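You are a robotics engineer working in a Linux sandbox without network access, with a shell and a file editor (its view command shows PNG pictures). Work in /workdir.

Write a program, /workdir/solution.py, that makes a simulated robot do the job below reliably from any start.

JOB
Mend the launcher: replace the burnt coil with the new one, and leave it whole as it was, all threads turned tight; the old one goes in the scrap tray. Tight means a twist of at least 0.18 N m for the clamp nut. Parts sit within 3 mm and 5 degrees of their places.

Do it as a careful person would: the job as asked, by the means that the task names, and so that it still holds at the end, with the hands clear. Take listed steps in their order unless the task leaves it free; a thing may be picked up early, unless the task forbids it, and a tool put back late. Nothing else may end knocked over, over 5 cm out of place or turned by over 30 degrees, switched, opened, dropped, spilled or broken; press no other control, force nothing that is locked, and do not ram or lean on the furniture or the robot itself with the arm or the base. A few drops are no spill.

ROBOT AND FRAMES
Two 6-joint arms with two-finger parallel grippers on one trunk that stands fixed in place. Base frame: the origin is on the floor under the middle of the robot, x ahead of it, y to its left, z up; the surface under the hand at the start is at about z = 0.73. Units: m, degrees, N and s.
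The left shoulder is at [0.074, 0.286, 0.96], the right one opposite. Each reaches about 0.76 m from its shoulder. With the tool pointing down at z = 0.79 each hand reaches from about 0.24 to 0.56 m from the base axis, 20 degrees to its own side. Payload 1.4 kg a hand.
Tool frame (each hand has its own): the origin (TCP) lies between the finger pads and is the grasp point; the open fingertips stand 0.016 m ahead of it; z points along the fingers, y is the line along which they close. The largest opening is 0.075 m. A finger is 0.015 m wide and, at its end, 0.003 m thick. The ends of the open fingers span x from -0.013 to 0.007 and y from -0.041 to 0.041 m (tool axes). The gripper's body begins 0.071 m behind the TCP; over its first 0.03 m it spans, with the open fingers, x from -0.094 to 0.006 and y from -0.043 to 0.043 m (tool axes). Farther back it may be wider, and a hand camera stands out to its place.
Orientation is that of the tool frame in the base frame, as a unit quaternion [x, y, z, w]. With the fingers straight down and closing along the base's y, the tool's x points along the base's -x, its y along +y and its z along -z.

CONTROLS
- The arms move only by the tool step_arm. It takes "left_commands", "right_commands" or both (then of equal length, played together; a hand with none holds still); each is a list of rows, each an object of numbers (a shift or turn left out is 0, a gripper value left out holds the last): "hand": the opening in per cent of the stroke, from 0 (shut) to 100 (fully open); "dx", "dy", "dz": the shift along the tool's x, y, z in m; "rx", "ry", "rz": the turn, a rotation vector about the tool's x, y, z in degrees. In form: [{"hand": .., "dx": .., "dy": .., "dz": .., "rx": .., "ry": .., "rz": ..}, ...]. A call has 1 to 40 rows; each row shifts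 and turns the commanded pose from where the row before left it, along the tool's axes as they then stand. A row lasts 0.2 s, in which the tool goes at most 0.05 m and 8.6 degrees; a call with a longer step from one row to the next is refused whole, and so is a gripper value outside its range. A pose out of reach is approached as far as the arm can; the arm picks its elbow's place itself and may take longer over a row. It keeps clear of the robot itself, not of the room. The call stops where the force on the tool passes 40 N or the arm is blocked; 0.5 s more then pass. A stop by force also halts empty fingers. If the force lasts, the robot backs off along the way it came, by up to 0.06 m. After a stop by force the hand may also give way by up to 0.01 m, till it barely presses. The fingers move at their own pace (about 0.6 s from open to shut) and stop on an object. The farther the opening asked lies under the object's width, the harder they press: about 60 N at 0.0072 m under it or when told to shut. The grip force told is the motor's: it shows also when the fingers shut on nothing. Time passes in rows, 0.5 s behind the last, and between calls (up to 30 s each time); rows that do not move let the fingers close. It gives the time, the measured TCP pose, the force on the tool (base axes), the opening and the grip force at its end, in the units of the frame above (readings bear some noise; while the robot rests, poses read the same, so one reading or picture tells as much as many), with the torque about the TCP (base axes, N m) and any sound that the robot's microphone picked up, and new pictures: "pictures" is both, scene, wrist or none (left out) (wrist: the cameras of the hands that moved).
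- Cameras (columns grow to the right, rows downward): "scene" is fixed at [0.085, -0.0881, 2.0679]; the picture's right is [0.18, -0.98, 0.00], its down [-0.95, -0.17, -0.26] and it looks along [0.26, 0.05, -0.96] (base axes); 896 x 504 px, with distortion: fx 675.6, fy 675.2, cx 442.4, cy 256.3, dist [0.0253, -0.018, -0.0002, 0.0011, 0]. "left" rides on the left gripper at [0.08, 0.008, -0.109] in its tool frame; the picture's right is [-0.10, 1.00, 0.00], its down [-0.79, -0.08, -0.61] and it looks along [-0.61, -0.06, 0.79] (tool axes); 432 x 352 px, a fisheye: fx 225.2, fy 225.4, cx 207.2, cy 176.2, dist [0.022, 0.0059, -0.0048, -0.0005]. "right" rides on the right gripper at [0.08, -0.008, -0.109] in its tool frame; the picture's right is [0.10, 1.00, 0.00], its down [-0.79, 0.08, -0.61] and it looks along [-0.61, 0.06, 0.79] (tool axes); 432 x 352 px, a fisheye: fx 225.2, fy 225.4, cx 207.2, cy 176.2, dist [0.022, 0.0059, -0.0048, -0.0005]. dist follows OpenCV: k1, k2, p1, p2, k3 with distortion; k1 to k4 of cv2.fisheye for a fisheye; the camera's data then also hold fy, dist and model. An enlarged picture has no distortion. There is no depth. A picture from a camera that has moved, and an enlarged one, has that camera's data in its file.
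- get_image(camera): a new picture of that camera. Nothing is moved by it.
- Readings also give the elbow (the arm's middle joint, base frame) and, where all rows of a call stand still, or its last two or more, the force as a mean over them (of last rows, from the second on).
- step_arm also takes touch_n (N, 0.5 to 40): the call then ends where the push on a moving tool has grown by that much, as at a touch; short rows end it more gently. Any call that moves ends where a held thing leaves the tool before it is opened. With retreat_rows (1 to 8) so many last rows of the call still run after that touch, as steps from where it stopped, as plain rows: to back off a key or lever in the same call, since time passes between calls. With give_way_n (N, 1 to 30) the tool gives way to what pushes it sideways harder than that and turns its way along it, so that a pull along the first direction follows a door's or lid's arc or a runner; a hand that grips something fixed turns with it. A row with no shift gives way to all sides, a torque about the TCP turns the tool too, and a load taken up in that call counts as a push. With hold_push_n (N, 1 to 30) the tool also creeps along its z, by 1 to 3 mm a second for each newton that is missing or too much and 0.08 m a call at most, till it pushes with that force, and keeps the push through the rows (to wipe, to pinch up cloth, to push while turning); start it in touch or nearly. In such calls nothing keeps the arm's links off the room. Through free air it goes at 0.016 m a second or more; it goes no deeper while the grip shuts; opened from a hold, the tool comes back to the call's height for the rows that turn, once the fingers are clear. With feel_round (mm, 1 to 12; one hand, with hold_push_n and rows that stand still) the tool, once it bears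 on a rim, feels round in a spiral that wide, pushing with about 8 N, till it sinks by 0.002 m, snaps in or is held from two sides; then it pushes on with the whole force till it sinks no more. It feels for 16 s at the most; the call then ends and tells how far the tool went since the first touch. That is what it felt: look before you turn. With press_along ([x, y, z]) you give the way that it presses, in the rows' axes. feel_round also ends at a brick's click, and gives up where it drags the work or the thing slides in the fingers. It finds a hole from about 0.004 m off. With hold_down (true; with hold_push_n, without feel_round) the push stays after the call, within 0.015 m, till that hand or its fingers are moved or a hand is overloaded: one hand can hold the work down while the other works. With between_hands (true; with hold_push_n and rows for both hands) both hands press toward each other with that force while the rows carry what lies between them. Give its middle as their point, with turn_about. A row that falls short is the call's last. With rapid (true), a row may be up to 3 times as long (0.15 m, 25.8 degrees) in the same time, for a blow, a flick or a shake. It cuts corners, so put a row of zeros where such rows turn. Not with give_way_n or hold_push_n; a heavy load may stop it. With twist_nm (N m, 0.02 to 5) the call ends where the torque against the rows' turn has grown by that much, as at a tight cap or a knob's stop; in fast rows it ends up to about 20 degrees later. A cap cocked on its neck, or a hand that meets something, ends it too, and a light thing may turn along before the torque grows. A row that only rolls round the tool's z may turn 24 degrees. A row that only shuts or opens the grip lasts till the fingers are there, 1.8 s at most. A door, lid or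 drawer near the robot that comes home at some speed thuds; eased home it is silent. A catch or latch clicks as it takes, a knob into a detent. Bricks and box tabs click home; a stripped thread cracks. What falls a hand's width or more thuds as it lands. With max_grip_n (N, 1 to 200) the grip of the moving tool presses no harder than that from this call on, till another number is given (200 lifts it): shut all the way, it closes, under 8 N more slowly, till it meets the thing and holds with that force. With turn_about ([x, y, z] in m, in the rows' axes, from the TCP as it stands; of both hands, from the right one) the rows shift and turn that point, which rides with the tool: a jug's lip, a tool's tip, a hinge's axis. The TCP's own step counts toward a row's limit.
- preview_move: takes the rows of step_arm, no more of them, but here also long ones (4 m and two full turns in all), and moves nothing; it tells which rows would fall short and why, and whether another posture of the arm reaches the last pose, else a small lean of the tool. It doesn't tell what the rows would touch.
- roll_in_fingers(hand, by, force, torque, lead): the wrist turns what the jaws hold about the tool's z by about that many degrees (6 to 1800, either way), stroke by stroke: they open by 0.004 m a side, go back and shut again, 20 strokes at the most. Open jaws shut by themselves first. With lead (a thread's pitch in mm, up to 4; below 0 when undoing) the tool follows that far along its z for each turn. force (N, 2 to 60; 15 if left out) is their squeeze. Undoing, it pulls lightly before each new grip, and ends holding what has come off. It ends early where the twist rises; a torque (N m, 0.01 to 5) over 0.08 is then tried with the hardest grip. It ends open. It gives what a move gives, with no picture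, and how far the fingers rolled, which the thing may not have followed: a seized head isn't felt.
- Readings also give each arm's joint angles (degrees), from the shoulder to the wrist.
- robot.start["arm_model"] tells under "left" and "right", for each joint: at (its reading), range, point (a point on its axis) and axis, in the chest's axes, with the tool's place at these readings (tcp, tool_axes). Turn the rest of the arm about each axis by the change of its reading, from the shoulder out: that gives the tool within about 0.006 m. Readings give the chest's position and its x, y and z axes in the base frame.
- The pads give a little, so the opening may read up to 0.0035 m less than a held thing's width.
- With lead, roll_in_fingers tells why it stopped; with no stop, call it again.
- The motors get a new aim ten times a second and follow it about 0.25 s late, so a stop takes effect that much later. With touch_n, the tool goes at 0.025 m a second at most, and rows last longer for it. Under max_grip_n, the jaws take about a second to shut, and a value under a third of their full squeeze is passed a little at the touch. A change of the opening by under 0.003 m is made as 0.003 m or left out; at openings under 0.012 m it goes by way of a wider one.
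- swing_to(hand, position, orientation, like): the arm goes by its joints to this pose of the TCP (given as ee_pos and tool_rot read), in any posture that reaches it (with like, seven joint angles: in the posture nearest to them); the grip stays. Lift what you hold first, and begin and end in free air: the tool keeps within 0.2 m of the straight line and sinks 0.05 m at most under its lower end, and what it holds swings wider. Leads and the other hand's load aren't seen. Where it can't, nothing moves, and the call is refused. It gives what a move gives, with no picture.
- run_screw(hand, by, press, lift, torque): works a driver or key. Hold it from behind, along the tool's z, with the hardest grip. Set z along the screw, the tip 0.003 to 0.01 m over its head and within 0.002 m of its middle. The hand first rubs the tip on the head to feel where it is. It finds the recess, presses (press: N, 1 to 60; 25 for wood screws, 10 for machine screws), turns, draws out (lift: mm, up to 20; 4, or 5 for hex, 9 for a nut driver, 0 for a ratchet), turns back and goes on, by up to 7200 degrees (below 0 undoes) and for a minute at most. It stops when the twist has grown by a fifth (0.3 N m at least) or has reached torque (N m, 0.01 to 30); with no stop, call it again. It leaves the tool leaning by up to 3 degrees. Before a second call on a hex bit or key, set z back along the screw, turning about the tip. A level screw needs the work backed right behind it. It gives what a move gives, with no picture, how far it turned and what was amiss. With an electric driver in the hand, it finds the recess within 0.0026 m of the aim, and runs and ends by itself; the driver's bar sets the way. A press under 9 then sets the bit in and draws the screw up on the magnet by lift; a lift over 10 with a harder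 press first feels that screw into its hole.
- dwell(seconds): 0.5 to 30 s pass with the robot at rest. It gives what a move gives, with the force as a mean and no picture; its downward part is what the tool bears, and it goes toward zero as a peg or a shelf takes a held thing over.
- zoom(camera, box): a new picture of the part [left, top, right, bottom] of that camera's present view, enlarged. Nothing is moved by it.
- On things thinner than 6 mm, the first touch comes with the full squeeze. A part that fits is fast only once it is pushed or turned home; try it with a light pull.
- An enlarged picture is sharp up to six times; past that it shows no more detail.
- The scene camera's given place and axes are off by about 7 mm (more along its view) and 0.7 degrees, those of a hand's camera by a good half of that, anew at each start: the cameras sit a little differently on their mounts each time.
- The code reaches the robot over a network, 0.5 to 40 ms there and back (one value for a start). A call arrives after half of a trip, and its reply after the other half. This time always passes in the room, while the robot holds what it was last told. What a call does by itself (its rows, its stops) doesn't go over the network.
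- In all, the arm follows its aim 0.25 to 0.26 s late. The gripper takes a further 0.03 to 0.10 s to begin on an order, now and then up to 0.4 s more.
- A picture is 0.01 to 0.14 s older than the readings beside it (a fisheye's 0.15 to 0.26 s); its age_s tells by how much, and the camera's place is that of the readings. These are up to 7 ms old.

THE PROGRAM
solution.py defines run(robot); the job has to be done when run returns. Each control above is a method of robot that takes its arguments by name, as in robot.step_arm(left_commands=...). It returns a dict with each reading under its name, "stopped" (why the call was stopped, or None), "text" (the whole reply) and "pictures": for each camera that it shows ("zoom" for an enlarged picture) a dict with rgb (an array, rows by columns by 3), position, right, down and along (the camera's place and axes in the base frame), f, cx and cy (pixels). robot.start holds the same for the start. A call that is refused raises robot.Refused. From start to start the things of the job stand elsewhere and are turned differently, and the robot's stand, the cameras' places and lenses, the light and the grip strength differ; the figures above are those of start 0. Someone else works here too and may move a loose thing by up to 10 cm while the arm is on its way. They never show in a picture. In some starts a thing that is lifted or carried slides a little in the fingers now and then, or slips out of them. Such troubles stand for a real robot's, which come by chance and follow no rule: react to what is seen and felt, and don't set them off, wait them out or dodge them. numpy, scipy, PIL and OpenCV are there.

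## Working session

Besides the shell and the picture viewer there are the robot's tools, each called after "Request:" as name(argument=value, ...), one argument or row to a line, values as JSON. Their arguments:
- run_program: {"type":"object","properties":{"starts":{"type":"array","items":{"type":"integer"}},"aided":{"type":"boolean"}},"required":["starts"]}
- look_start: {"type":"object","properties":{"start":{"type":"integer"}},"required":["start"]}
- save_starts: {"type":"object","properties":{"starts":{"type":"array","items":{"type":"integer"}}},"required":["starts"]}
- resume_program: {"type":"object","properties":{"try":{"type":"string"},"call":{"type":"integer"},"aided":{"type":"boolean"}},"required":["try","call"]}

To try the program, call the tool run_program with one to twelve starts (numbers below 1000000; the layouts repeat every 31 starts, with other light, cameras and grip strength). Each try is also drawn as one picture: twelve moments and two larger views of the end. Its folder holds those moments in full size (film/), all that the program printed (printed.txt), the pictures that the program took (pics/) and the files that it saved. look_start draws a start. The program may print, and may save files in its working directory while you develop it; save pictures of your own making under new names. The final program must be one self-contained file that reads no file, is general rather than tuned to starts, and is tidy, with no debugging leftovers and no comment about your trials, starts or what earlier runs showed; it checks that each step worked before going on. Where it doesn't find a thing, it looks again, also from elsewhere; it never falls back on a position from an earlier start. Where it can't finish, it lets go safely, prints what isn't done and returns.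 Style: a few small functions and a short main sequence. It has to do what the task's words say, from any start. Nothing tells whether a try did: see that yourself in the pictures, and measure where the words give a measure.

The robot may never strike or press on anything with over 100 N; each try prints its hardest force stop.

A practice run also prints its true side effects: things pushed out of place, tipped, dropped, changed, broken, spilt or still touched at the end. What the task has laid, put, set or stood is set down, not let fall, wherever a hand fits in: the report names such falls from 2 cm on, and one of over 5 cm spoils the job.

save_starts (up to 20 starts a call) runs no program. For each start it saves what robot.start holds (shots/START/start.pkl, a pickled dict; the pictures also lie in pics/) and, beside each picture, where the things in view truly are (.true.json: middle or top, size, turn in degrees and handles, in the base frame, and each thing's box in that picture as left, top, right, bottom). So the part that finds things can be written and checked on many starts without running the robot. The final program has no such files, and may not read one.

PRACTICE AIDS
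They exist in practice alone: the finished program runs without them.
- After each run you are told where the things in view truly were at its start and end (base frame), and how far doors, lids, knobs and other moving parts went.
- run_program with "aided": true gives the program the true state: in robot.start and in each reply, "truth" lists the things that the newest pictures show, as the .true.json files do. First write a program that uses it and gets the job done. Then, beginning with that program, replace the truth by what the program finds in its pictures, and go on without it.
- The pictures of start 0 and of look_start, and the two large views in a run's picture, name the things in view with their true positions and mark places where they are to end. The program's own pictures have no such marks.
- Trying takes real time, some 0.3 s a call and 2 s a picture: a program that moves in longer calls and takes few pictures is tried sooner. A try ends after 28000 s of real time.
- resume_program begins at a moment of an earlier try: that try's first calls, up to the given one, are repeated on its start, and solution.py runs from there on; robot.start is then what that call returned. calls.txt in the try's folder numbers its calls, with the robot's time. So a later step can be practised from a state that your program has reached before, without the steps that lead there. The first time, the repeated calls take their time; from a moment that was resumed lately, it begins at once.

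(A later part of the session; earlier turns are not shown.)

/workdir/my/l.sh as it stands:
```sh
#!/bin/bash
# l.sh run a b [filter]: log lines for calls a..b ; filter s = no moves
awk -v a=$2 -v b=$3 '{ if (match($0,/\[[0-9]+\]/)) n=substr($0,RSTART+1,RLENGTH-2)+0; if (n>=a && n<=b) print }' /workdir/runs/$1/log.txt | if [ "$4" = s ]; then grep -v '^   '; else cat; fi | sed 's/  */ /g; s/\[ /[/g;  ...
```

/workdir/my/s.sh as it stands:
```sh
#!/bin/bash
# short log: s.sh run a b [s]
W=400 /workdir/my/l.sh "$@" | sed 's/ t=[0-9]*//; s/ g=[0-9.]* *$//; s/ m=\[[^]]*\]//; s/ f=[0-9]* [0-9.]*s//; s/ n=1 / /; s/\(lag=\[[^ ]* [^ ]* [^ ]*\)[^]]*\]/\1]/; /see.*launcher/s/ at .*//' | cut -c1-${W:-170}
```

Request:
run_program(
  starts=[93,94,98,101,103,108,110,112,117,120,121,123],
)

```text
start 93: the program ran to its end; ended at 1534 s after 950 calls; force stops 0; side effects: none; picture: runs/027_start93/film.png
truly, at the start (base frame, m): new coil middle [0.36, 0.171, 0.755], turned 72.0 degrees; clamp bridge middle [0.46, -0.17, 0.802], turned -90.0 degrees; clamp nut middle [0.414, -0.17, 0.804], turned -90.0 degrees; clamp nut middle [0.506, -0.17, 0.804], turned -90.0 degrees; burnt coil middle [0.46, -0.17, 0.765], turned -90.0 degrees; scrap tray top [0.486, 0.105, 0.736], turned -106.0 degrees; launcher base middle [0.46, -0.17, 0.768], turned -90.0 degrees; blue plug middle [0.242, 0.249, 0.738], turned 179.0 degrees; red plug middle [0.285, 0.264, 0.738], turned 179.0 degrees; scrap tray middle [0.486, 0.105, 0.746], turned -106.0 degrees; yellow plug middle [0.201, 0.267, 0.738], turned 1.0 degrees; can capacitor middle [0.512, -0.503, 0.767], turned -120.0 degrees; black plug middle [0.33, 0.409, 0.738], turned 1.0 degrees; can capacitor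 middle [0.598, -0.507, 0.767], turned -50.0 degrees; can capacitor middle [0.512, -0.579, 0.767], turned -65.0 degrees
truly, at the end (base frame, m): new coil middle [0.46, -0.17, 0.765], turned 90.0 degrees; clamp bridge middle [0.46, -0.17, 0.802], turned -90.0 degrees; clamp nut middle [0.414, -0.17, 0.804], turned 145.0 degrees; clamp nut middle [0.506, -0.17, 0.804], turned -136.0 degrees; burnt coil middle [0.493, 0.111, 0.759], turned -70.0 degrees; scrap tray top [0.486, 0.105, 0.736], turned -106.0 degrees; black plug middle [0.33, 0.409, 0.738], turned 1.0 degrees; red plug middle [0.285, 0.264, 0.738], turned 179.0 degrees; yellow plug middle [0.201, 0.267, 0.738], turned 1.0 degrees; blue plug middle [0.242, 0.249, 0.738], turned 179.0 degrees; can capacitor middle [0.512, -0.503, 0.767], turned -120.0 degrees; black bus bar middle [0.44, -0.65, 0.745], turned 89.0 degrees; can capacitor middle [0.512, -0.579, 0.767], turned -65.0 degrees; launcher base middle [0.46, -0.17, 0.768], turned -90.0 degrees; can capacitor middle [0.598, -0.507, 0.767], turned -50.0 degrees; can capacitor middle [0.597, -0.577, 0.767], turned -102.0 degrees
The launcher is mended.

start 94: the program ran to its end; ended at 1707 s after 1021 calls; force stops 0; side effects: none; picture: runs/027_start94/film.png
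truly, at the start (base frame, m): new coil middle [0.381, 0.135, 0.755], turned 156.0 degrees; clamp bridge middle [0.51, -0.07, 0.802], turned -90.0 degrees; clamp nut middle [0.464, -0.07, 0.804], turned -90.0 degrees; clamp nut middle [0.556, -0.07, 0.804], turned -90.0 degrees; burnt coil middle [0.51, -0.07, 0.765], turned -90.0 degrees; scrap tray top [0.326, 0.023, 0.736], turned -174.0 degrees; scrap tray middle [0.326, 0.023, 0.746], turned -174.0 degrees; launcher base middle [0.51, -0.07, 0.768], turned -90.0 degrees; blue plug middle [0.292, 0.349, 0.738], turned 179.0 degrees; red plug middle [0.335, 0.364, 0.738], turned 179.0 degrees; can capacitor middle [0.562, -0.403, 0.767], turned -120.0 degrees; yellow plug middle [0.251, 0.367, 0.738], turned 1.0 degrees; can capacitor middle [0.562, -0.479, 0.767], turned -65.0 degrees; can capacitor middle [0.648, -0.407, 0.767], turned -50.0 degrees; black bus bar middle [0.49, -0.55, 0.745], turned 89.0 degrees
truly, at the end (base frame, m): new coil middle [0.51, -0.07, 0.765], turned 90.0 degrees; clamp bridge middle [0.51, -0.07, 0.802], turned -90.0 degrees; clamp nut middle [0.464, -0.071, 0.804], turned -9.0 degrees; clamp nut middle [0.556, -0.07, 0.804], turned 172.0 degrees; burnt coil middle [0.329, 0.026, 0.759], turned -47.0 degrees; scrap tray top [0.326, 0.023, 0.736], turned -174.0 degrees; yellow plug middle [0.251, 0.367, 0.738], turned 1.0 degrees; blue plug middle [0.292, 0.349, 0.738], turned 179.0 degrees; red plug middle [0.335, 0.364, 0.738], turned 179.0 degrees; black plug middle [0.38, 0.509, 0.738], turned 1.0 degrees; black bus bar middle [0.49, -0.55, 0.745], turned 89.0 degrees; can capacitor middle [0.562, -0.403, 0.767], turned -120.0 degrees; can capacitor middle [0.562, -0.479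, 0.767], turned -65.0 degrees
Trying again: the new coil is not where it was.
The launcher is mended.

start 98: the program ran to its end; ended at 1661 s after 955 calls; force stops 0; side effects: none; picture: runs/027_start98/film.png
truly, at the start (base frame, m): new coil middle [0.407, -0.228, 0.755], turned -103.0 degrees; clamp bridge middle [0.56, -0.22, 0.802], turned -90.0 degrees; clamp nut middle [0.514, -0.22, 0.804], turned -90.0 degrees; clamp nut middle [0.606, -0.22, 0.804], turned -90.0 degrees; burnt coil middle [0.56, -0.22, 0.765], turned -90.0 degrees; scrap tray top [0.513, 0.073, 0.736], turned -123.0 degrees; blue plug middle [0.342, 0.199, 0.738], turned 179.0 degrees; yellow plug middle [0.301, 0.217, 0.738], turned 1.0 degrees; red plug middle [0.385, 0.214, 0.738], turned 179.0 degrees; scrap tray middle [0.513, 0.073, 0.746], turned -123.0 degrees; launcher base middle [0.56, -0.22, 0.768], turned -90.0 degrees; black plug middle [0.43, 0.359, 0.738], turned 1.0 degrees; can capacitor middle [0.612, -0.553, 0.767], turned -120.0 degrees
truly, at the end (base frame, m): new coil middle [0.56, -0.22, 0.765], turned -90.0 degrees; clamp bridge middle [0.561, -0.22, 0.802], turned -90.0 degrees; clamp nut middle [0.514, -0.22, 0.804], turned -106.0 degrees; clamp nut middle [0.606, -0.22, 0.804], turned -148.0 degrees; burnt coil middle [0.519, 0.076, 0.759], turned -70.0 degrees; scrap tray top [0.513, 0.073, 0.736], turned -123.0 degrees; black plug middle [0.43, 0.359, 0.738], turned 1.0 degrees; yellow plug middle [0.301, 0.217, 0.738], turned 1.0 degrees; blue plug middle [0.342, 0.199, 0.738], turned 179.0 degrees; red plug middle [0.385, 0.214, 0.738], turned 179.0 degrees; launcher base middle [0.56, -0.22, 0.768], turned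 -90.0 degrees; can capacitor middle [0.612, -0.553, 0.767], turned -120.0 degrees
The launcher is mended.

start 101: the program ran to its end; ended at 1652 s after 1062 calls; force stops 0; side effects: none; picture: runs/027_start101/film.png
truly, at the start (base frame, m): new coil middle [0.396, 0.189, 0.755], turned -25.0 degrees; clamp bridge middle [0.51, -0.07, 0.802], turned -90.0 degrees; clamp nut middle [0.464, -0.07, 0.804], turned -90.0 degrees; clamp nut middle [0.556, -0.07, 0.804], turned -90.0 degrees; burnt coil middle [0.51, -0.07, 0.765], turned -90.0 degrees; scrap tray top [0.301, 0.056, 0.736], turned -117.0 degrees; scrap tray middle [0.301, 0.056, 0.746], turned -117.0 degrees; blue plug middle [0.292, 0.349, 0.738], turned 179.0 degrees; red plug middle [0.335, 0.364, 0.738], turned 179.0 degrees; yellow plug middle [0.251, 0.367, 0.738], turned 1.0 degrees; launcher base middle [0.51, -0.07, 0.768], turned -90.0 degrees; can capacitor middle [0.562, -0.403, 0.767], turned -120.0 degrees; black plug middle [0.38, 0.509, 0.738], turned 1.0 degrees
truly, at the end (base frame, m): new coil middle [0.511, -0.07, 0.765], turned -90.0 degrees; clamp bridge middle [0.511, -0.069, 0.802], turned -90.0 degrees; clamp nut middle [0.464, -0.07, 0.804], turned -164.0 degrees; clamp nut middle [0.556, -0.07, 0.804], turned -108.0 degrees; burnt coil middle [0.292, 0.065, 0.759], turned 44.0 degrees; scrap tray top [0.294, 0.063, 0.736], turned -118.0 degrees; yellow plug middle [0.251, 0.367, 0.738], turned 1.0 degrees; blue plug middle [0.292, 0.349, 0.738], turned 179.0 degrees; red plug middle [0.335, 0.364, 0.738], turned 179.0 degrees; black plug middle [0.38, 0.509, 0.738], turned 1.0 degrees; black bus bar middle [0.49, -0.55, 0.745],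 turned 89.0 degrees; can capacitor middle [0.562, -0.403, 0.767], turned -120.0 degrees; can capacitor middle [0.562, -0.479, 0.767], turned -65.0 degrees; scrap tray middle [0.294, 0.063, 0.746], turned -118.0 degrees; can capacitor middle [0.648, -0.407, 0.767], turned -50.0 degrees
Trying again: the right arm: stopped in row 13 (right hand): the held thing left the tool.
Trying again: the burnt coil is not where it was.
Trying again: the scrap tray is not where it was.
The launcher is mended.

start 103: the program ran to its end; ended at 1483 s after 924 calls; force stops 0; side effects: none; picture: runs/027_start103/film.png
truly, at the start (base frame, m): new coil middle [0.306, 0.104, 0.755], turned 115.0 degrees; clamp bridge middle [0.46, -0.07, 0.802], turned -90.0 degrees; clamp nut middle [0.414, -0.07, 0.804], turned -90.0 degrees; clamp nut middle [0.506, -0.07, 0.804], turned -90.0 degrees; burnt coil middle [0.46, -0.07, 0.765], turned -90.0 degrees; scrap tray top [0.471, 0.184, 0.736], turned -88.0 degrees; launcher base middle [0.46, -0.07, 0.768], turned -90.0 degrees; scrap tray middle [0.471, 0.184, 0.746], turned -88.0 degrees; blue plug middle [0.242, 0.349, 0.738], turned 179.0 degrees; red plug middle [0.285, 0.364, 0.738], turned 179.0 degrees; yellow plug middle [0.201, 0.367, 0.738], turned 1.0 degrees; can capacitor middle [0.512, -0.403, 0.767], turned -120.0 degrees; leaflet middle [0.697, 0.019, 0.863], turned -91.0 degrees; can capacitor middle [0.598, -0.407, 0.767], turned -50.0 degrees
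truly, at the end (base frame, m): new coil middle [0.459, -0.07, 0.765], turned 90.0 degrees; clamp bridge middle [0.46, -0.071, 0.802], turned -90.0 degrees; clamp nut middle [0.414, -0.07, 0.804], turned -167.0 degrees; clamp nut middle [0.506, -0.07, 0.804], turned -65.0 degrees; burnt coil middle [0.475, 0.19, 0.759], turned -46.0 degrees; scrap tray top [0.471, 0.184, 0.736], turned -88.0 degrees; red plug middle [0.285, 0.364, 0.738], turned 179.0 degrees; blue plug middle [0.242, 0.349, 0.738], turned 179.0 degrees; yellow plug middle [0.201, 0.367, 0.738], turned 1.0 degrees; black plug middle [0.33, 0.509, 0.738], turned 1.0 degrees; black bus bar middle [0.44, -0.55, 0.745], turned 89.0 degrees; can capacitor middle [0.512, -0.403, 0.767], turned -120.0 degrees; can capacitor middle [0.512, -0.479, 0.767], turned -65.0 degrees; scrap tray middle [0.471, 0.184, 0.746], turned -88.0 degrees; can capacitor middle [0.598, -0.407, 0.767], turned -50.0 degrees; can capacitor middle [0.597, -0.477, 0.767], turned -102.0 degrees
The launcher is mended.

start 108: the program ran to its end; ended at 1772 s after 1063 calls; force stops 0; side effects: none; picture: runs/027_start108/film.png
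truly, at the start (base frame, m): new coil middle [0.283, 0.26, 0.754], turned -115.0 degrees; clamp bridge middle [0.51, -0.07, 0.802], turned -90.0 degrees; clamp nut middle [0.464, -0.07, 0.804], turned -90.0 degrees; clamp nut middle [0.556, -0.07, 0.804], turned -90.0 degrees; burnt coil middle [0.51, -0.07, 0.765], turned -90.0 degrees; scrap tray top [0.333, -0.015, 0.736], turned 78.0 degrees; scrap tray middle [0.333, -0.015, 0.746], turned 78.0 degrees; launcher base middle [0.51, -0.07, 0.768], turned -90.0 degrees; blue plug middle [0.292, 0.349, 0.738], turned 179.0 degrees; red plug middle [0.335, 0.364, 0.738], turned 179.0 degrees; yellow plug middle [0.251, 0.367, 0.738], turned 1.0 degrees; can capacitor middle [0.562, -0.403, 0.767], turned -120.0 degrees
truly, at the end (base frame, m): new coil middle [0.51, -0.07, 0.765], turned -90.0 degrees; clamp bridge middle [0.51, -0.07, 0.802], turned -90.0 degrees; clamp nut middle [0.464, -0.07, 0.804], turned -97.0 degrees; clamp nut middle [0.556, -0.07, 0.804], turned -118.0 degrees; burnt coil middle [0.335, -0.014, 0.759], turned -66.0 degrees; scrap tray top [0.333, -0.015, 0.736], turned 78.0 degrees; yellow plug middle [0.251, 0.367, 0.738], turned 1.0 degrees; blue plug middle [0.292, 0.349, 0.738], turned 179.0 degrees; red plug middle [0.335, 0.364, 0.738], turned 179.0 degrees; black plug middle [0.38, 0.509, 0.738], turned 1.0 degrees; black bus bar middle [0.49, -0.55, 0.745], turned 89.0 degrees; can capacitor middle [0.562, -0.403, 0.767], turned -120.0 degrees; can capacitor middle [0.562, -0.479, 0.767], turned -65.0 degrees; can capacitor middle [0.648, -0.407, 0.767], turned -50.0 degrees; can capacitor middle [0.647, -0.477, 0.767], turned -102.0 degrees
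The launcher is mended.

start 110: the program ran to its end; ended at 1425 s after 887 calls; force stops 0; side effects: none; picture: runs/027_start110/film.png
truly, at the start (base frame, m): new coil middle [0.274, -0.075, 0.755], turned 40.0 degrees; clamp bridge middle [0.46, -0.22, 0.802], turned -90.0 degrees; clamp nut middle [0.414, -0.22, 0.804], turned -90.0 degrees; clamp nut middle [0.506, -0.22, 0.804], turned -90.0 degrees; burnt coil middle [0.46, -0.22, 0.765], turned -90.0 degrees; scrap tray top [0.423, 0.021, 0.736], turned -162.0 degrees; scrap tray middle [0.423, 0.021, 0.746], turned -162.0 degrees; blue plug middle [0.242, 0.199, 0.738], turned 179.0 degrees; red plug middle [0.285, 0.214, 0.738], turned 179.0 degrees; launcher base middle [0.46, -0.22, 0.768], turned -90.0 degrees; yellow plug middle [0.201, 0.217, 0.738], turned 1.0 degrees; can capacitor middle [0.512, -0.553, 0.767], turned -120.0 degrees; black plug middle [0.33, 0.359, 0.738], turned 1.0 degrees
truly, at the end (base frame, m): new coil middle [0.459, -0.22, 0.765], turned -90.0 degrees; clamp bridge middle [0.46, -0.219, 0.802], turned -90.0 degrees; clamp nut middle [0.413, -0.22, 0.804], turned -96.0 degrees; clamp nut middle [0.505, -0.22, 0.804], turned -127.0 degrees; burnt coil middle [0.427, 0.023, 0.759], turned -69.0 degrees; scrap tray top [0.423, 0.021, 0.736], turned -162.0 degrees; black plug middle [0.33, 0.359, 0.738], turned 1.0 degrees; red plug middle [0.285, 0.214, 0.738], turned 179.0 degrees; yellow plug middle [0.201, 0.217, 0.738], turned 1.0 degrees; blue plug middle [0.242, 0.199, 0.738], turned 179.0 degrees; can capacitor middle [0.512, -0.553, 0.767], turned -120.0 degrees; launcher base middle [0.459, -0.22, 0.768], turned -90.0 degrees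; can capacitor middle [0.512, -0.629, 0.767], turned -65.0 degrees; black bus bar middle [0.44, -0.7, 0.745], turned 89.0 degrees; can capacitor middle [0.598, -0.557, 0.767], turned -50.0 degrees; can capacitor middle [0.597, -0.627, 0.767], turned -102.0 degrees
The launcher is mended.

start 112: the program ran to its end; ended at 1481 s after 942 calls; force stops 0; side effects: none; picture: runs/027_start112/film.png
truly, at the start (base frame, m): new coil middle [0.46, 0.243, 0.755], turned -37.0 degrees; clamp bridge middle [0.46, -0.07, 0.802], turned -90.0 degrees; clamp nut middle [0.414, -0.07, 0.804], turned -90.0 degrees; clamp nut middle [0.506, -0.07, 0.804], turned -90.0 degrees; burnt coil middle [0.46, -0.07, 0.765], turned -90.0 degrees; scrap tray top [0.413, 0.141, 0.736], turned 179.0 degrees; scrap tray middle [0.413, 0.141, 0.746], turned 179.0 degrees; red plug middle [0.285, 0.364, 0.738], turned 179.0 degrees; blue plug middle [0.242, 0.349, 0.738], turned 179.0 degrees; launcher base middle [0.46, -0.07, 0.768], turned -90.0 degrees; yellow plug middle [0.201, 0.367, 0.738], turned 1.0 degrees; black plug middle [0.33, 0.509, 0.738], turned 1.0 degrees; leaflet middle [0.733, 0.053, 0.863], turned -85.0 degrees; can capacitor middle [0.512, -0.403, 0.767], turned -120.0 degrees
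truly, at the end (base frame, m): new coil middle [0.461, -0.07, 0.765], turned -90.0 degrees; clamp bridge middle [0.461, -0.07, 0.802], turned -90.0 degrees; clamp nut middle [0.415, -0.07, 0.804], turned -157.0 degrees; clamp nut middle [0.507, -0.07, 0.804], turned -59.0 degrees; burnt coil middle [0.414, 0.146, 0.759], turned -42.0 degrees; scrap tray top [0.413, 0.141, 0.736], turned 179.0 degrees; yellow plug middle [0.201, 0.367, 0.738], turned 1.0 degrees; blue plug middle [0.242, 0.349, 0.738], turned 179.0 degrees; red plug middle [0.285, 0.364, 0.738], turned 179.0 degrees; black plug middle [0.33, 0.509, 0.738], turned 1.0 degrees; black bus bar middle [0.44, -0.55, 0.745], turned 89.0 degrees; can capacitor middle [0.512, -0.403, 0.767], turned -120.0 degrees; can capacitor middle [0.512, -0.479, 0.767], turned -65.0 degrees; can capacitor middle [0.598, -0.407, 0.767], turned -50.0 degrees; can capacitor middle [0.597, -0.477, 0.767], turned -102.0 degrees; scrap tray middle [0.413, 0.141, 0.746], turned 179.0 degrees
The launcher is mended.

start 117: the program ran to its end; ended at 1647 s after 1158 calls; force stops 0; side effects: none; picture: runs/027_start117/film.png
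truly, at the start (base frame, m): new coil middle [0.236, 0.132, 0.755], turned 72.0 degrees; clamp bridge middle [0.46, -0.02, 0.802], turned -90.0 degrees; clamp nut middle [0.414, -0.02, 0.804], turned -90.0 degrees; clamp nut middle [0.506, -0.02, 0.804], turned -90.0 degrees; burnt coil middle [0.46, -0.02, 0.765], turned -90.0 degrees; scrap tray top [0.483, 0.183, 0.736], turned 110.0 degrees; scrap tray middle [0.483, 0.183, 0.746], turned 110.0 degrees; launcher base middle [0.46, -0.02, 0.768], turned -90.0 degrees; red plug middle [0.285, 0.414, 0.738], turned 179.0 degrees; blue plug middle [0.242, 0.399, 0.738], turned 179.0 degrees; yellow plug middle [0.201, 0.417, 0.738], turned 1.0 degrees; can capacitor middle [0.512, -0.353, 0.767], turned -120.0 degrees; black plug middle [0.33, 0.559, 0.738], turned 1.0 degrees; can capacitor middle [0.598, -0.357, 0.767], turned -50.0 degrees; can capacitor middle [0.512, -0.429, 0.767], turned -65.0 degrees; leaflet middle [0.718, 0.081, 0.863], turned -100.0 degrees
truly, at the end (base frame, m): new coil middle [0.461, -0.02, 0.765], turned -90.0 degrees; clamp bridge middle [0.46, -0.02, 0.802], turned -91.0 degrees; clamp nut middle [0.414, -0.02, 0.809], turned -98.0 degrees; clamp nut middle [0.506, -0.02, 0.804], turned -133.0 degrees; burnt coil middle [0.488, 0.189, 0.759], turned -47.0 degrees; scrap tray top [0.483, 0.183, 0.736], turned 110.0 degrees; red plug middle [0.285, 0.414, 0.738], turned 179.0 degrees; blue plug middle [0.242, 0.399, 0.738], turned 179.0 degrees; yellow plug middle [0.201, 0.417, 0.738], turned 1.0 degrees; black plug middle [0.33, 0.559, 0.738], turned 1.0 degrees; black bus bar middle [0.44, -0.5, 0.745], turned 89.0 degrees; can capacitor middle [0.512, -0.429, 0.767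], turned -65.0 degrees; can capacitor middle [0.512, -0.353, 0.767], turned -120.0 degrees; scrap tray middle [0.483, 0.183, 0.746], turned 110.0 degrees; can capacitor middle [0.597, -0.427, 0.767], turned -102.0 degrees; can capacitor middle [0.598, -0.357, 0.767], turned -50.0 degrees
Trying again: the launcher is not where it was.
Trying again: the launcher is not where it was.
Trying again: the launcher is not where it was.
Trying again: the launcher is not where it was.
Trying again: the launcher is not where it was.
Trying again: the launcher is not where it was.
Trying again: the launcher is not where it was.
Trying again: the launcher is not where it was.
Trying again: the launcher is not where it was.
Stopped: it failed eight times. Not done: screw on the near clamp nut; tighten the near clamp nut; tighten the far clamp nut.

start 120: the program ran to its end; ended at 1657 s after 1044 calls; force stops 0; side effects: none; picture: runs/027_start120/film.png
truly, at the start (base frame, m): new coil middle [0.302, 0.234, 0.755], turned 145.0 degrees; clamp bridge middle [0.51, -0.07, 0.802], turned -90.0 degrees; clamp nut middle [0.464, -0.07, 0.804], turned -90.0 degrees; clamp nut middle [0.556, -0.07, 0.804], turned -90.0 degrees; burnt coil middle [0.51, -0.07, 0.765], turned -90.0 degrees; scrap tray top [0.467, 0.194, 0.736], turned 112.0 degrees; scrap tray middle [0.467, 0.194, 0.746], turned 112.0 degrees; blue plug middle [0.292, 0.349, 0.738], turned 179.0 degrees; red plug middle [0.335, 0.364, 0.738], turned 179.0 degrees; yellow plug middle [0.251, 0.367, 0.738], turned 1.0 degrees; black bus bar middle [0.49, -0.55, 0.745], turned 89.0 degrees; can capacitor middle [0.562, -0.479, 0.767], turned -65.0 degrees; can capacitor middle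 [0.562, -0.403, 0.767], turned -120.0 degrees; launcher base middle [0.51, -0.07, 0.768], turned -90.0 degrees; black plug middle [0.38, 0.509, 0.738], turned 1.0 degrees; can capacitor middle [0.647, -0.477, 0.767], turned -102.0 degrees
truly, at the end (base frame, m): new coil middle [0.51, -0.071, 0.765], turned 90.0 degrees; clamp bridge middle [0.51, -0.07, 0.802], turned -90.0 degrees; clamp nut middle [0.464, -0.071, 0.804], turned 5.0 degrees; clamp nut middle [0.556, -0.07, 0.804], turned -148.0 degrees; burnt coil middle [0.47, 0.198, 0.759], turned -45.0 degrees; scrap tray top [0.467, 0.194, 0.736], turned 112.0 degrees; yellow plug middle [0.251, 0.367, 0.738], turned 1.0 degrees; blue plug middle [0.292, 0.349, 0.738], turned 179.0 degrees; red plug middle [0.335, 0.364, 0.738], turned 179.0 degrees; black plug middle [0.38, 0.509, 0.738], turned 1.0 degrees; black bus bar middle [0.49, -0.55, 0.745], turned 89.0 degrees; can capacitor middle [0.562, -0.403, 0.767], turned -120.0 degrees; can capacitor middle [0.562, -0.479, 0.767], turned -65.0 degrees; scrap tray middle [0.467, 0.194, 0.746], turned 112.0 degrees; can capacitor middle [0.648, -0.407, 0.767], turned -50.0 degrees
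The launcher is mended.

start 121: the program ran to its end; ended at 1537 s after 1014 calls; force stops 0; side effects: none; picture: runs/027_start121/film.png
truly, at the start (base frame, m): new coil middle [0.259, -0.087, 0.755], turned 48.0 degrees; clamp bridge middle [0.46, -0.12, 0.802], turned -90.0 degrees; clamp nut middle [0.414, -0.12, 0.804], turned -90.0 degrees; clamp nut middle [0.506, -0.12, 0.804], turned -90.0 degrees; burnt coil middle [0.46, -0.12, 0.765], turned -90.0 degrees; scrap tray top [0.461, 0.106, 0.736], turned -116.0 degrees; scrap tray middle [0.461, 0.106, 0.746], turned -116.0 degrees; launcher base middle [0.46, -0.12, 0.768], turned -90.0 degrees; blue plug middle [0.242, 0.299, 0.738], turned 179.0 degrees; red plug middle [0.285, 0.314, 0.738], turned 179.0 degrees; yellow plug middle [0.201, 0.317, 0.738], turned 1.0 degrees; can capacitor middle [0.512, -0.453, 0.767], turned -120.0 degrees
truly, at the end (base frame, m): new coil middle [0.46, -0.12, 0.765], turned -90.0 degrees; clamp bridge middle [0.46, -0.12, 0.802], turned -90.0 degrees; clamp nut middle [0.414, -0.12, 0.804], turned -89.0 degrees; clamp nut middle [0.506, -0.12, 0.804], turned -17.0 degrees; burnt coil middle [0.459, 0.106, 0.759], turned -49.0 degrees; scrap tray top [0.461, 0.107, 0.736], turned -116.0 degrees; black plug middle [0.33, 0.459, 0.738], turned 1.0 degrees; red plug middle [0.285, 0.314, 0.738], turned 179.0 degrees; blue plug middle [0.242, 0.299, 0.738], turned 179.0 degrees; yellow plug middle [0.201, 0.317, 0.738], turned 1.0 degrees; can capacitor middle [0.512, -0.453, 0.767], turned -120.0 degrees; black bus bar middle [0.44, -0.6, 0.745], turned 89.0 degrees; can capacitor middle [0.512, -0.529, 0.767], turned -65.0 degrees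; can capacitor middle [0.598, -0.457, 0.767], turned -50.0 degrees; can capacitor middle [0.597, -0.527, 0.767], turned -102.0 degrees; launcher base middle [0.46, -0.12, 0.768], turned -90.0 degrees
Trying again: the new coil can no longer be gripped as planned.
Trying again: the clamp bridge is not where it was.
Trying again: the clamp nut is not where it was.
Trying again: the clamp nut did not go down into its place.
The launcher is mended.

start 123: the program ran to its end; ended at 1483 s after 960 calls; force stops 0; side effects: none; picture: runs/027_start123/film.png
truly, at the start (base frame, m): new coil middle [0.327, -0.14, 0.755], turned 171.0 degrees; clamp bridge middle [0.46, -0.12, 0.802], turned -90.0 degrees; clamp nut middle [0.414, -0.12, 0.804], turned -90.0 degrees; clamp nut middle [0.506, -0.12, 0.804], turned -90.0 degrees; burnt coil middle [0.46, -0.12, 0.765], turned -90.0 degrees; scrap tray top [0.266, 0.011, 0.736], turned -71.0 degrees; scrap tray middle [0.266, 0.011, 0.746], turned -71.0 degrees; launcher base middle [0.46, -0.12, 0.768], turned -90.0 degrees; blue plug middle [0.242, 0.299, 0.738], turned 179.0 degrees; red plug middle [0.285, 0.314, 0.738], turned 179.0 degrees; yellow plug middle [0.201, 0.317, 0.738], turned 1.0 degrees; can capacitor middle [0.512, -0.453, 0.767], turned -120.0 degrees; can capacitor middle [0.512, -0.529, 0.767], turned -65.0 degrees; can capacitor middle [0.598, -0.457, 0.767], turned -50.0 degrees; black bus bar middle [0.44, -0.6, 0.745], turned 89.0 degrees
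truly, at the end (base frame, m): new coil middle [0.46, -0.12, 0.765], turned 90.0 degrees; clamp bridge middle [0.461, -0.119, 0.802], turned -90.0 degrees; clamp nut middle [0.414, -0.12, 0.804], turned -92.0 degrees; clamp nut middle [0.506, -0.12, 0.804], turned -39.0 degrees; burnt coil middle [0.264, 0.014, 0.759], turned 45.0 degrees; scrap tray top [0.266, 0.011, 0.736], turned -71.0 degrees; black plug middle [0.33, 0.459, 0.738], turned 1.0 degrees; red plug middle [0.285, 0.314, 0.738], turned 179.0 degrees; yellow plug middle [0.201, 0.317, 0.738], turned 1.0 degrees; blue plug middle [0.242, 0.299, 0.738], turned 179.0 degrees; can capacitor middle [0.512, -0.453, 0.767], turned -120.0 degrees; black bus bar middle [0.44, -0.6, 0.745], turned 89.0 degrees; can capacitor middle [0.512, -0.529, 0.767], turned -65.0 degrees; can capacitor middle [0.598, -0.457, 0.767], turned -50.0 degrees; can capacitor middle [0.597, -0.527, 0.767], turned -102.0 degrees; launcher base middle [0.46, -0.12, 0.768], turned -90.0 degrees
Trying again: the clamp nut is not where it was.
The launcher is mended.
```

```bash
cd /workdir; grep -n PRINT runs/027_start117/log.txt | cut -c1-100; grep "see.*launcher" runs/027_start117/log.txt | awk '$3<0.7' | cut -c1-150
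```

```text
696:PRINT [688] Trying again: the launcher is not where it was.
907:PRINT [893] Trying again: the launcher is not where it was.
943:PRINT [930] Trying again: the launcher is not where it was.
979:PRINT [967] Trying again: the launcher is not where it was.
1016:PRINT [1005] Trying again: the launcher is not where it was.
1051:PRINT [1041] Trying again: the launcher is not where it was.
1087:PRINT [1078] Trying again: the launcher is not where it was.
1125:PRINT [1117] Trying again: the launcher is not where it was.
1161:PRINT [1154] Trying again: the launcher is not where it was.
1165:PRINT [1156] Stopped: it failed eight times. Not done: screw on the near clamp nut; tighten the
  see[688] launcher 0.52 g=1 d=[ 3.1 -4.4 14.9  2.7 -8.3 -1.3] at [459.4 -17.5  14.9] h=0 tilt=8.7 f=236 0.7s 
  see[692] launcher 0.67 g=1 d=[-0.7  1.3 -0.3  0.6  1.4  0.1] at [455.6 -11.7  -0.3] h=1 tilt=1.5 f=251 0.7s 
  see[700] launcher 0.66 g=1 d=[-0.7 -0.1 -1.1  0.2  1.2 -0. ] at [455.6 -13.1  -1.1] h=1 tilt=1.2 f=235 0.8s 
  see[893] launcher 0.44 g=1 d=[-2.7 -1.8 -0.3  0.3 -8.3 -0. ] at [453.6 -14.8  -0.3] h=1 tilt=8.3 f=164 0.4s 
  see[897] launcher 0.50 g=1 d=[-2.1  1.4 -0.1  0.1 -5.  -0.1] at [454.2 -11.6  -0.1] h=1 tilt=5.0 f=164 0.3s 
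  see[930] launcher 0.42 g=1 d=[-2.5  0.1 -0.3 -1.1 -8.  -0.6] at [453.9 -12.9  -0.3] h=1 tilt=8.1 f=164 0.4s 
  see[934] launcher 0.51 g=1 d=[-0.9  0.7  0.2  0.2 -5.  -0.2] at [455.5 -12.3   0.2] h=1 tilt=5.0 f=164 0.3s 
  see[967] launcher 0.44 g=1 d=[-2.7 -0.1 -0.4  0.4 -8.3 -0. ] at [453.6 -13.1  -0.4] h=1 tilt=8.3 f=164 0.4s 
  see[971] launcher 0.51 g=1 d=[-1.1  0.2 -0.1 -0.1 -5.3 -0.2] at [455.2 -12.8  -0.1] h=1 tilt=5.3 f=164 0.3s 
  see[1005] launcher 0.43 g=1 d=[-3.3  1.  -0.4  0.2 -8.3  0. ] at [453.1 -12.   -0.4] h=1 tilt=8.3 f=164 0.4s 
  see[1009] launcher 0.52 g=1 d=[-1.1  3.5 -1.  -0.5 -5.2 -0.3] at [455.3  -9.6  -1. ] h=1 tilt=5.2 f=165 0.3s 
  see[1041] launcher 0.45 g=1 d=[-2.8  2.6  0.2  0.5 -8.4  0. ] at [453.5 -10.4   0.2] h=1 tilt=8.4 f=164 0.4s 
  see[1045] launcher 0.53 g=1 d=[-1.2  0.9 -0.5 -0.1 -4.9 -0.2] at [455.1 -12.2  -0.5] h=1 tilt=4.9 f=164 0.3s 
  see[1078] launcher 0.45 g=1 d=[-2.8  0.4 -0.7 -1.4 -8.  -0.7] at [453.5 -12.6  -0.7] h=0 tilt=8.2 f=165 0.4s 
  see[1082] launcher 0.45 g=1 d=[-2.4  0.8 -0.1 -0.5 -9.6 -0.2] at [453.9 -12.2  -0.1] h=1 tilt=9.6 f=165 0.3s 
  see[1117] launcher 0.43 g=1 d=[-2.3 -0.2 -0.   0.3 -8.4 -0.1] at [454.  -13.2  -0. ] h=1 tilt=8.4 f=164 0.4s 
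  see[1121] launcher 0.49 g=1 d=[-1.3  0.9  0.2  0.1 -4.8 -0.1] at [455.  -12.1   0.2] h=1 tilt=4.8 f=163 0.4s 
  see[1154] launcher 0.45 g=1 d=[-3.1  3.3 -0.3  0.4 -8.4 -0. ] at [453.2  -9.8  -0.3] h=1 tilt=8.4 f=164 0.4s 
```

```bash
cd /workdir; my/s.sh 027_start117 670 702; echo; my/s.sh 027_start117 862 900; cd my; PYTHONPATH=.:$PYTHONPATH python3 v.py 027_start117 680-700 885-897
```

```text
 [670] r p=[499.2 -13.7 91.1] h=16 lag=[0.1 -1. 0.5] f=[1.6 2.4 0.2] w=26.0
 [671] r p=[499.1 -12.7 90.1] h=16 lag=[0. -0.1 1.] f=[-0.7 -0.3 0.4] w=26.0
 [672] r p=[498.5 -12.1 89.7] h=16 lag=[-0.6 0.6 2.1] f=[0.5 0. 3.3] w=26.0
 [673] r p=[498.5 -12.1 89.3] h=16 lag=[-0.6 0.6 3.2] f=[1.5 2.1 6.2] w=26.0
 see[675] clamp nut 0.92 g=5 d=[-0.1 -0.1 0.1 -0.1 0. -0.] at [502.3 -11. 77.2] h=1 tilt=0.1 
 see[676] launcher 0.91 g=1 d=[-1. 0.6 -0.1 0. 0.2 0.1]
 [677] r n=10 p=[499.8 -9.9 89.] h=-36 lag=[0. -0.6 2.7] f=[-4.7 -2.9 0.6] w=26.3
 [678] r n=4 p=[500.7 -9.4 113.4] h=-36 lag=[1. 0.5 -0.5] f=[-2.3 -1.2 -0.7] w=39.3
reach_for_nut[678] clamp nut
 see[680] launcher 0.90 g=1 d=[0.5 -0.1 0.1 -0. -0. 0.]
 [681] r n=4 p=[498.7 -11.5 113.7] h=-27 lag=[-0.9 -1.6 -1.5] f=[3.3 2.2 0.1] w=39.3
 [682] sync moved=[0. 0. 0.1] lag=[-0.9 -1.6 -1.4]
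 see[684] launcher 0.86 g=1 d=[0.8 -0.9 0.4 -0.1 0. -0.3]
 [685] r n=23 p=[504.2 -15.7 115.6] h=93 lag=[1. -0.2 0.4] f=[-5.6 -2.1 -0.7] w=39.3
 [686] sync moved=[0.1 0. 0.] lag=[1.1 -0.2 0.4]
 see[688] launcher 0.52 g=1 d=[3.1 -4.4 14.9 2.7 -8.3 -1.3]
PRINT [688] Trying again: the launcher is not where it was.
back_off[688]
 [689] r n=3 p=[504.4 -15.7 115.6] h=93 lag=[1.2 -0.2 0.4] f=[-3. -1.8 0.2] w=39.3
 [690] r n=4 p=[503.3 -15.4 138.] h=93 lag=[-0.9 0.3 -2.6] f=[1.1 1. -1.3] w=52.3
reach_for_nut[690] clamp nut
 see[692] launcher 0.67 g=1 d=[-0.7 1.3 -0.3 0.6 1.4 0.1]
 [693] r n=23 p=[499.7 -11.3 115.] h=-27 lag=[0.8 -1.1 -0.1] f=[3.2 3.1 0.2] w=52.3
 [694] sync moved=[-0.2 1.3 0.8] lag=[0.6 0.2 0.7]
 see[696] launcher 0.85 g=1 d=[-1.2 1. 0.2 -0.1 0. -0.]
 [697] r n=22 p=[503.5 -15.4 115.7] h=92 lag=[0.9 0.4 0.5] f=[-4.9 -2.4 -1.] w=52.3
 [698] sync moved=[0. 0. 0.] lag=[0.9 0.4 0.5]
 see[700] launcher 0.66 g=1 d=[-0.7 -0.1 -1.1 0.2 1.2 -0.]
approach[700] clamp nut 
 [701] r n=14 p=[498.6 -12.6 133.9] h=17 lag=[-0.1 0.5 -1.2] f=[-0.3 0.9 -1.2] w=52.3
 [702] sync moved=[0.1 0.1 0.1] lag=[0. 0.6 -1.1]

 [862] r n=14 p=[409.3 -11.6 87.7] h=-60 lag=[0.2 -1.3 2.8] f=[-2.7 -2.9 3.9] w=26.3
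 [863] r n=4 p=[408.8 -11.1 110.7] h=-60 lag=[-0.6 0.5 -2.] f=[-0.6 -0.1 -1.] w=39.3
reach_for_nut[863] clamp nut
 see[865] launcher 0.93 g=1 d=[-0.3 0.3 1.2 0.1 0.1 0.]
 [866] r n=4 p=[407.1 -10.1 114.9] h=-51 lag=[-1.4 0.5 0.1] f=[2.2 2. 0.1] w=39.3
 [867] sync moved=[0.6 -0.5 -0.7] lag=[-0.8 0. -0.6]
 see[869] launcher 0.91 g=1 d=[0.8 0.2 0.1 -0. -0.1 -0.]
 [870] r n=27 p=[411.1 -17.6 114.9] h=94 lag=[-0.2 -0.3 0.] f=[2. 1.6 -0.1] w=39.3
 [871] sync moved=[0.9 0.3 0.5] lag=[0.7 0. 0.5]
 see[873] launcher 0.71 g=1 d=[-0.5 1.2 0.2 0.3 -0.2 0.1]
approach[873] clamp nut 
 [874] r n=14 p=[407. -13.8 135.1] h=17 lag=[-0.3 0.8 0.3] f=[-1.4 -1.2 -1.1] w=39.3
 [875] sync moved=[0.4 -0.2 0.1] lag=[0.1 0.6 0.4]
 [876] r n=0 p=[407.4 -14. 135.2] h=17 lag=[0.1 0.6 0.4] f=[-1.5 -2.4 -0.6] w=39.3
 see[878] launcher 0.93 g=1 d=[0. 0.1 -0.4 -0. -0.1 -0.]
 see[879] clamp nut 0.94 g=1 d=[-0.4 -0.3 0.3 -0.1 0.1 0.] at [410.6 -13.8 77.4] h=1 tilt=0.1 
 [880] r n=2 p=[405.7 -14.8 111.4] h=17 lag=[-1.7 -0.2 1.5] f=[-1.1 -1. 0.5] w=39.3
 see[882] launcher 0.92 g=1 d=[-0.2 0.6 -0.3 -0.1 -0.1 0.2]
 see[883] clamp nut 0.92 g=1 d=[-0.2 -0.1 0.4 -0.1 -0. 0.] at [410.8 -13.7 77.4] h=1 tilt=0.1 
 [884] r p=[406.4 -15.6 106.6] h=16 lag=[-2.8 -1. 0.5] f=[-2.7 -2.7 0.2] w=39.3
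 [885] r p=[407.6 -15.4 103.5] h=16 lag=[-2.1 -1.3 1.4] f=[0.1 -1.3 0.9] w=39.3
 [886] r p=[407.7 -15.5 98.6] h=16 lag=[-1.8 -1.9 0.4] f=[-3.9 -2.8 0.1] w=39.3
 [887] r p=[406.7 -15. 94.5] h=16 lag=[-2.6 -1.9 0.3] f=[-0.7 1. 0.9] w=39.3
 [888] r p=[408.2 -14.9 90.7] h=16 lag=[-1.4 -2. 0.4] f=[-1.7 -0.4 1.1] w=39.3
 [889] r p=[407.5 -14.4 89.4] h=16 lag=[-1.6 -1.7 0.2] f=[1.7 0.8 0.4] w=39.3
 -> spanner right hold 0 -61 104
 [890] r n=12 p=[413.1 -15.9 91.5] h=104 lag=[1.2 1.3 1.7] f=[1.6 1.1 -0.6] w=39.3
 [891] sync moved=[-1.1 -1.8 -1.2] lag=[0.1 -0.5 0.5]
raised[891] clamp nut [410.3 -14. 77.9] h=1 tilt=0.0
 see[893] launcher 0.44 g=1 d=[-2.7 -1.8 -0.3 0.3 -8.3 -0.]
PRINT [893] Trying again: the launcher is not where it was.
back_off[893]
 [894] r n=3 p=[411.7 -17.1 90.3] h=104 lag=[-0.2 0.1 0.4] f=[-0.7 -1.4 0.1] w=39.3
 [895] r n=4 p=[411.2 -16.1 113.4] h=104 lag=[-0.5 1.1 -1.8] f=[1.8 1.9 -0.3] w=52.3
reach_for_nut[895] clamp nut
 see[897] launcher 0.50 g=1 d=[-2.1 1.4 -0.1 0.1 -5. -0.1]
 [898] r n=17 p=[368.1 -58.7 259.9] h=0 lag=[-0.4 1.3 1.] f=[-2.5 -2.2 -2.] w=52.3
 [899] sync moved=[0.1 0. 0.] lag=[-0.3 1.3 1.]
8
```

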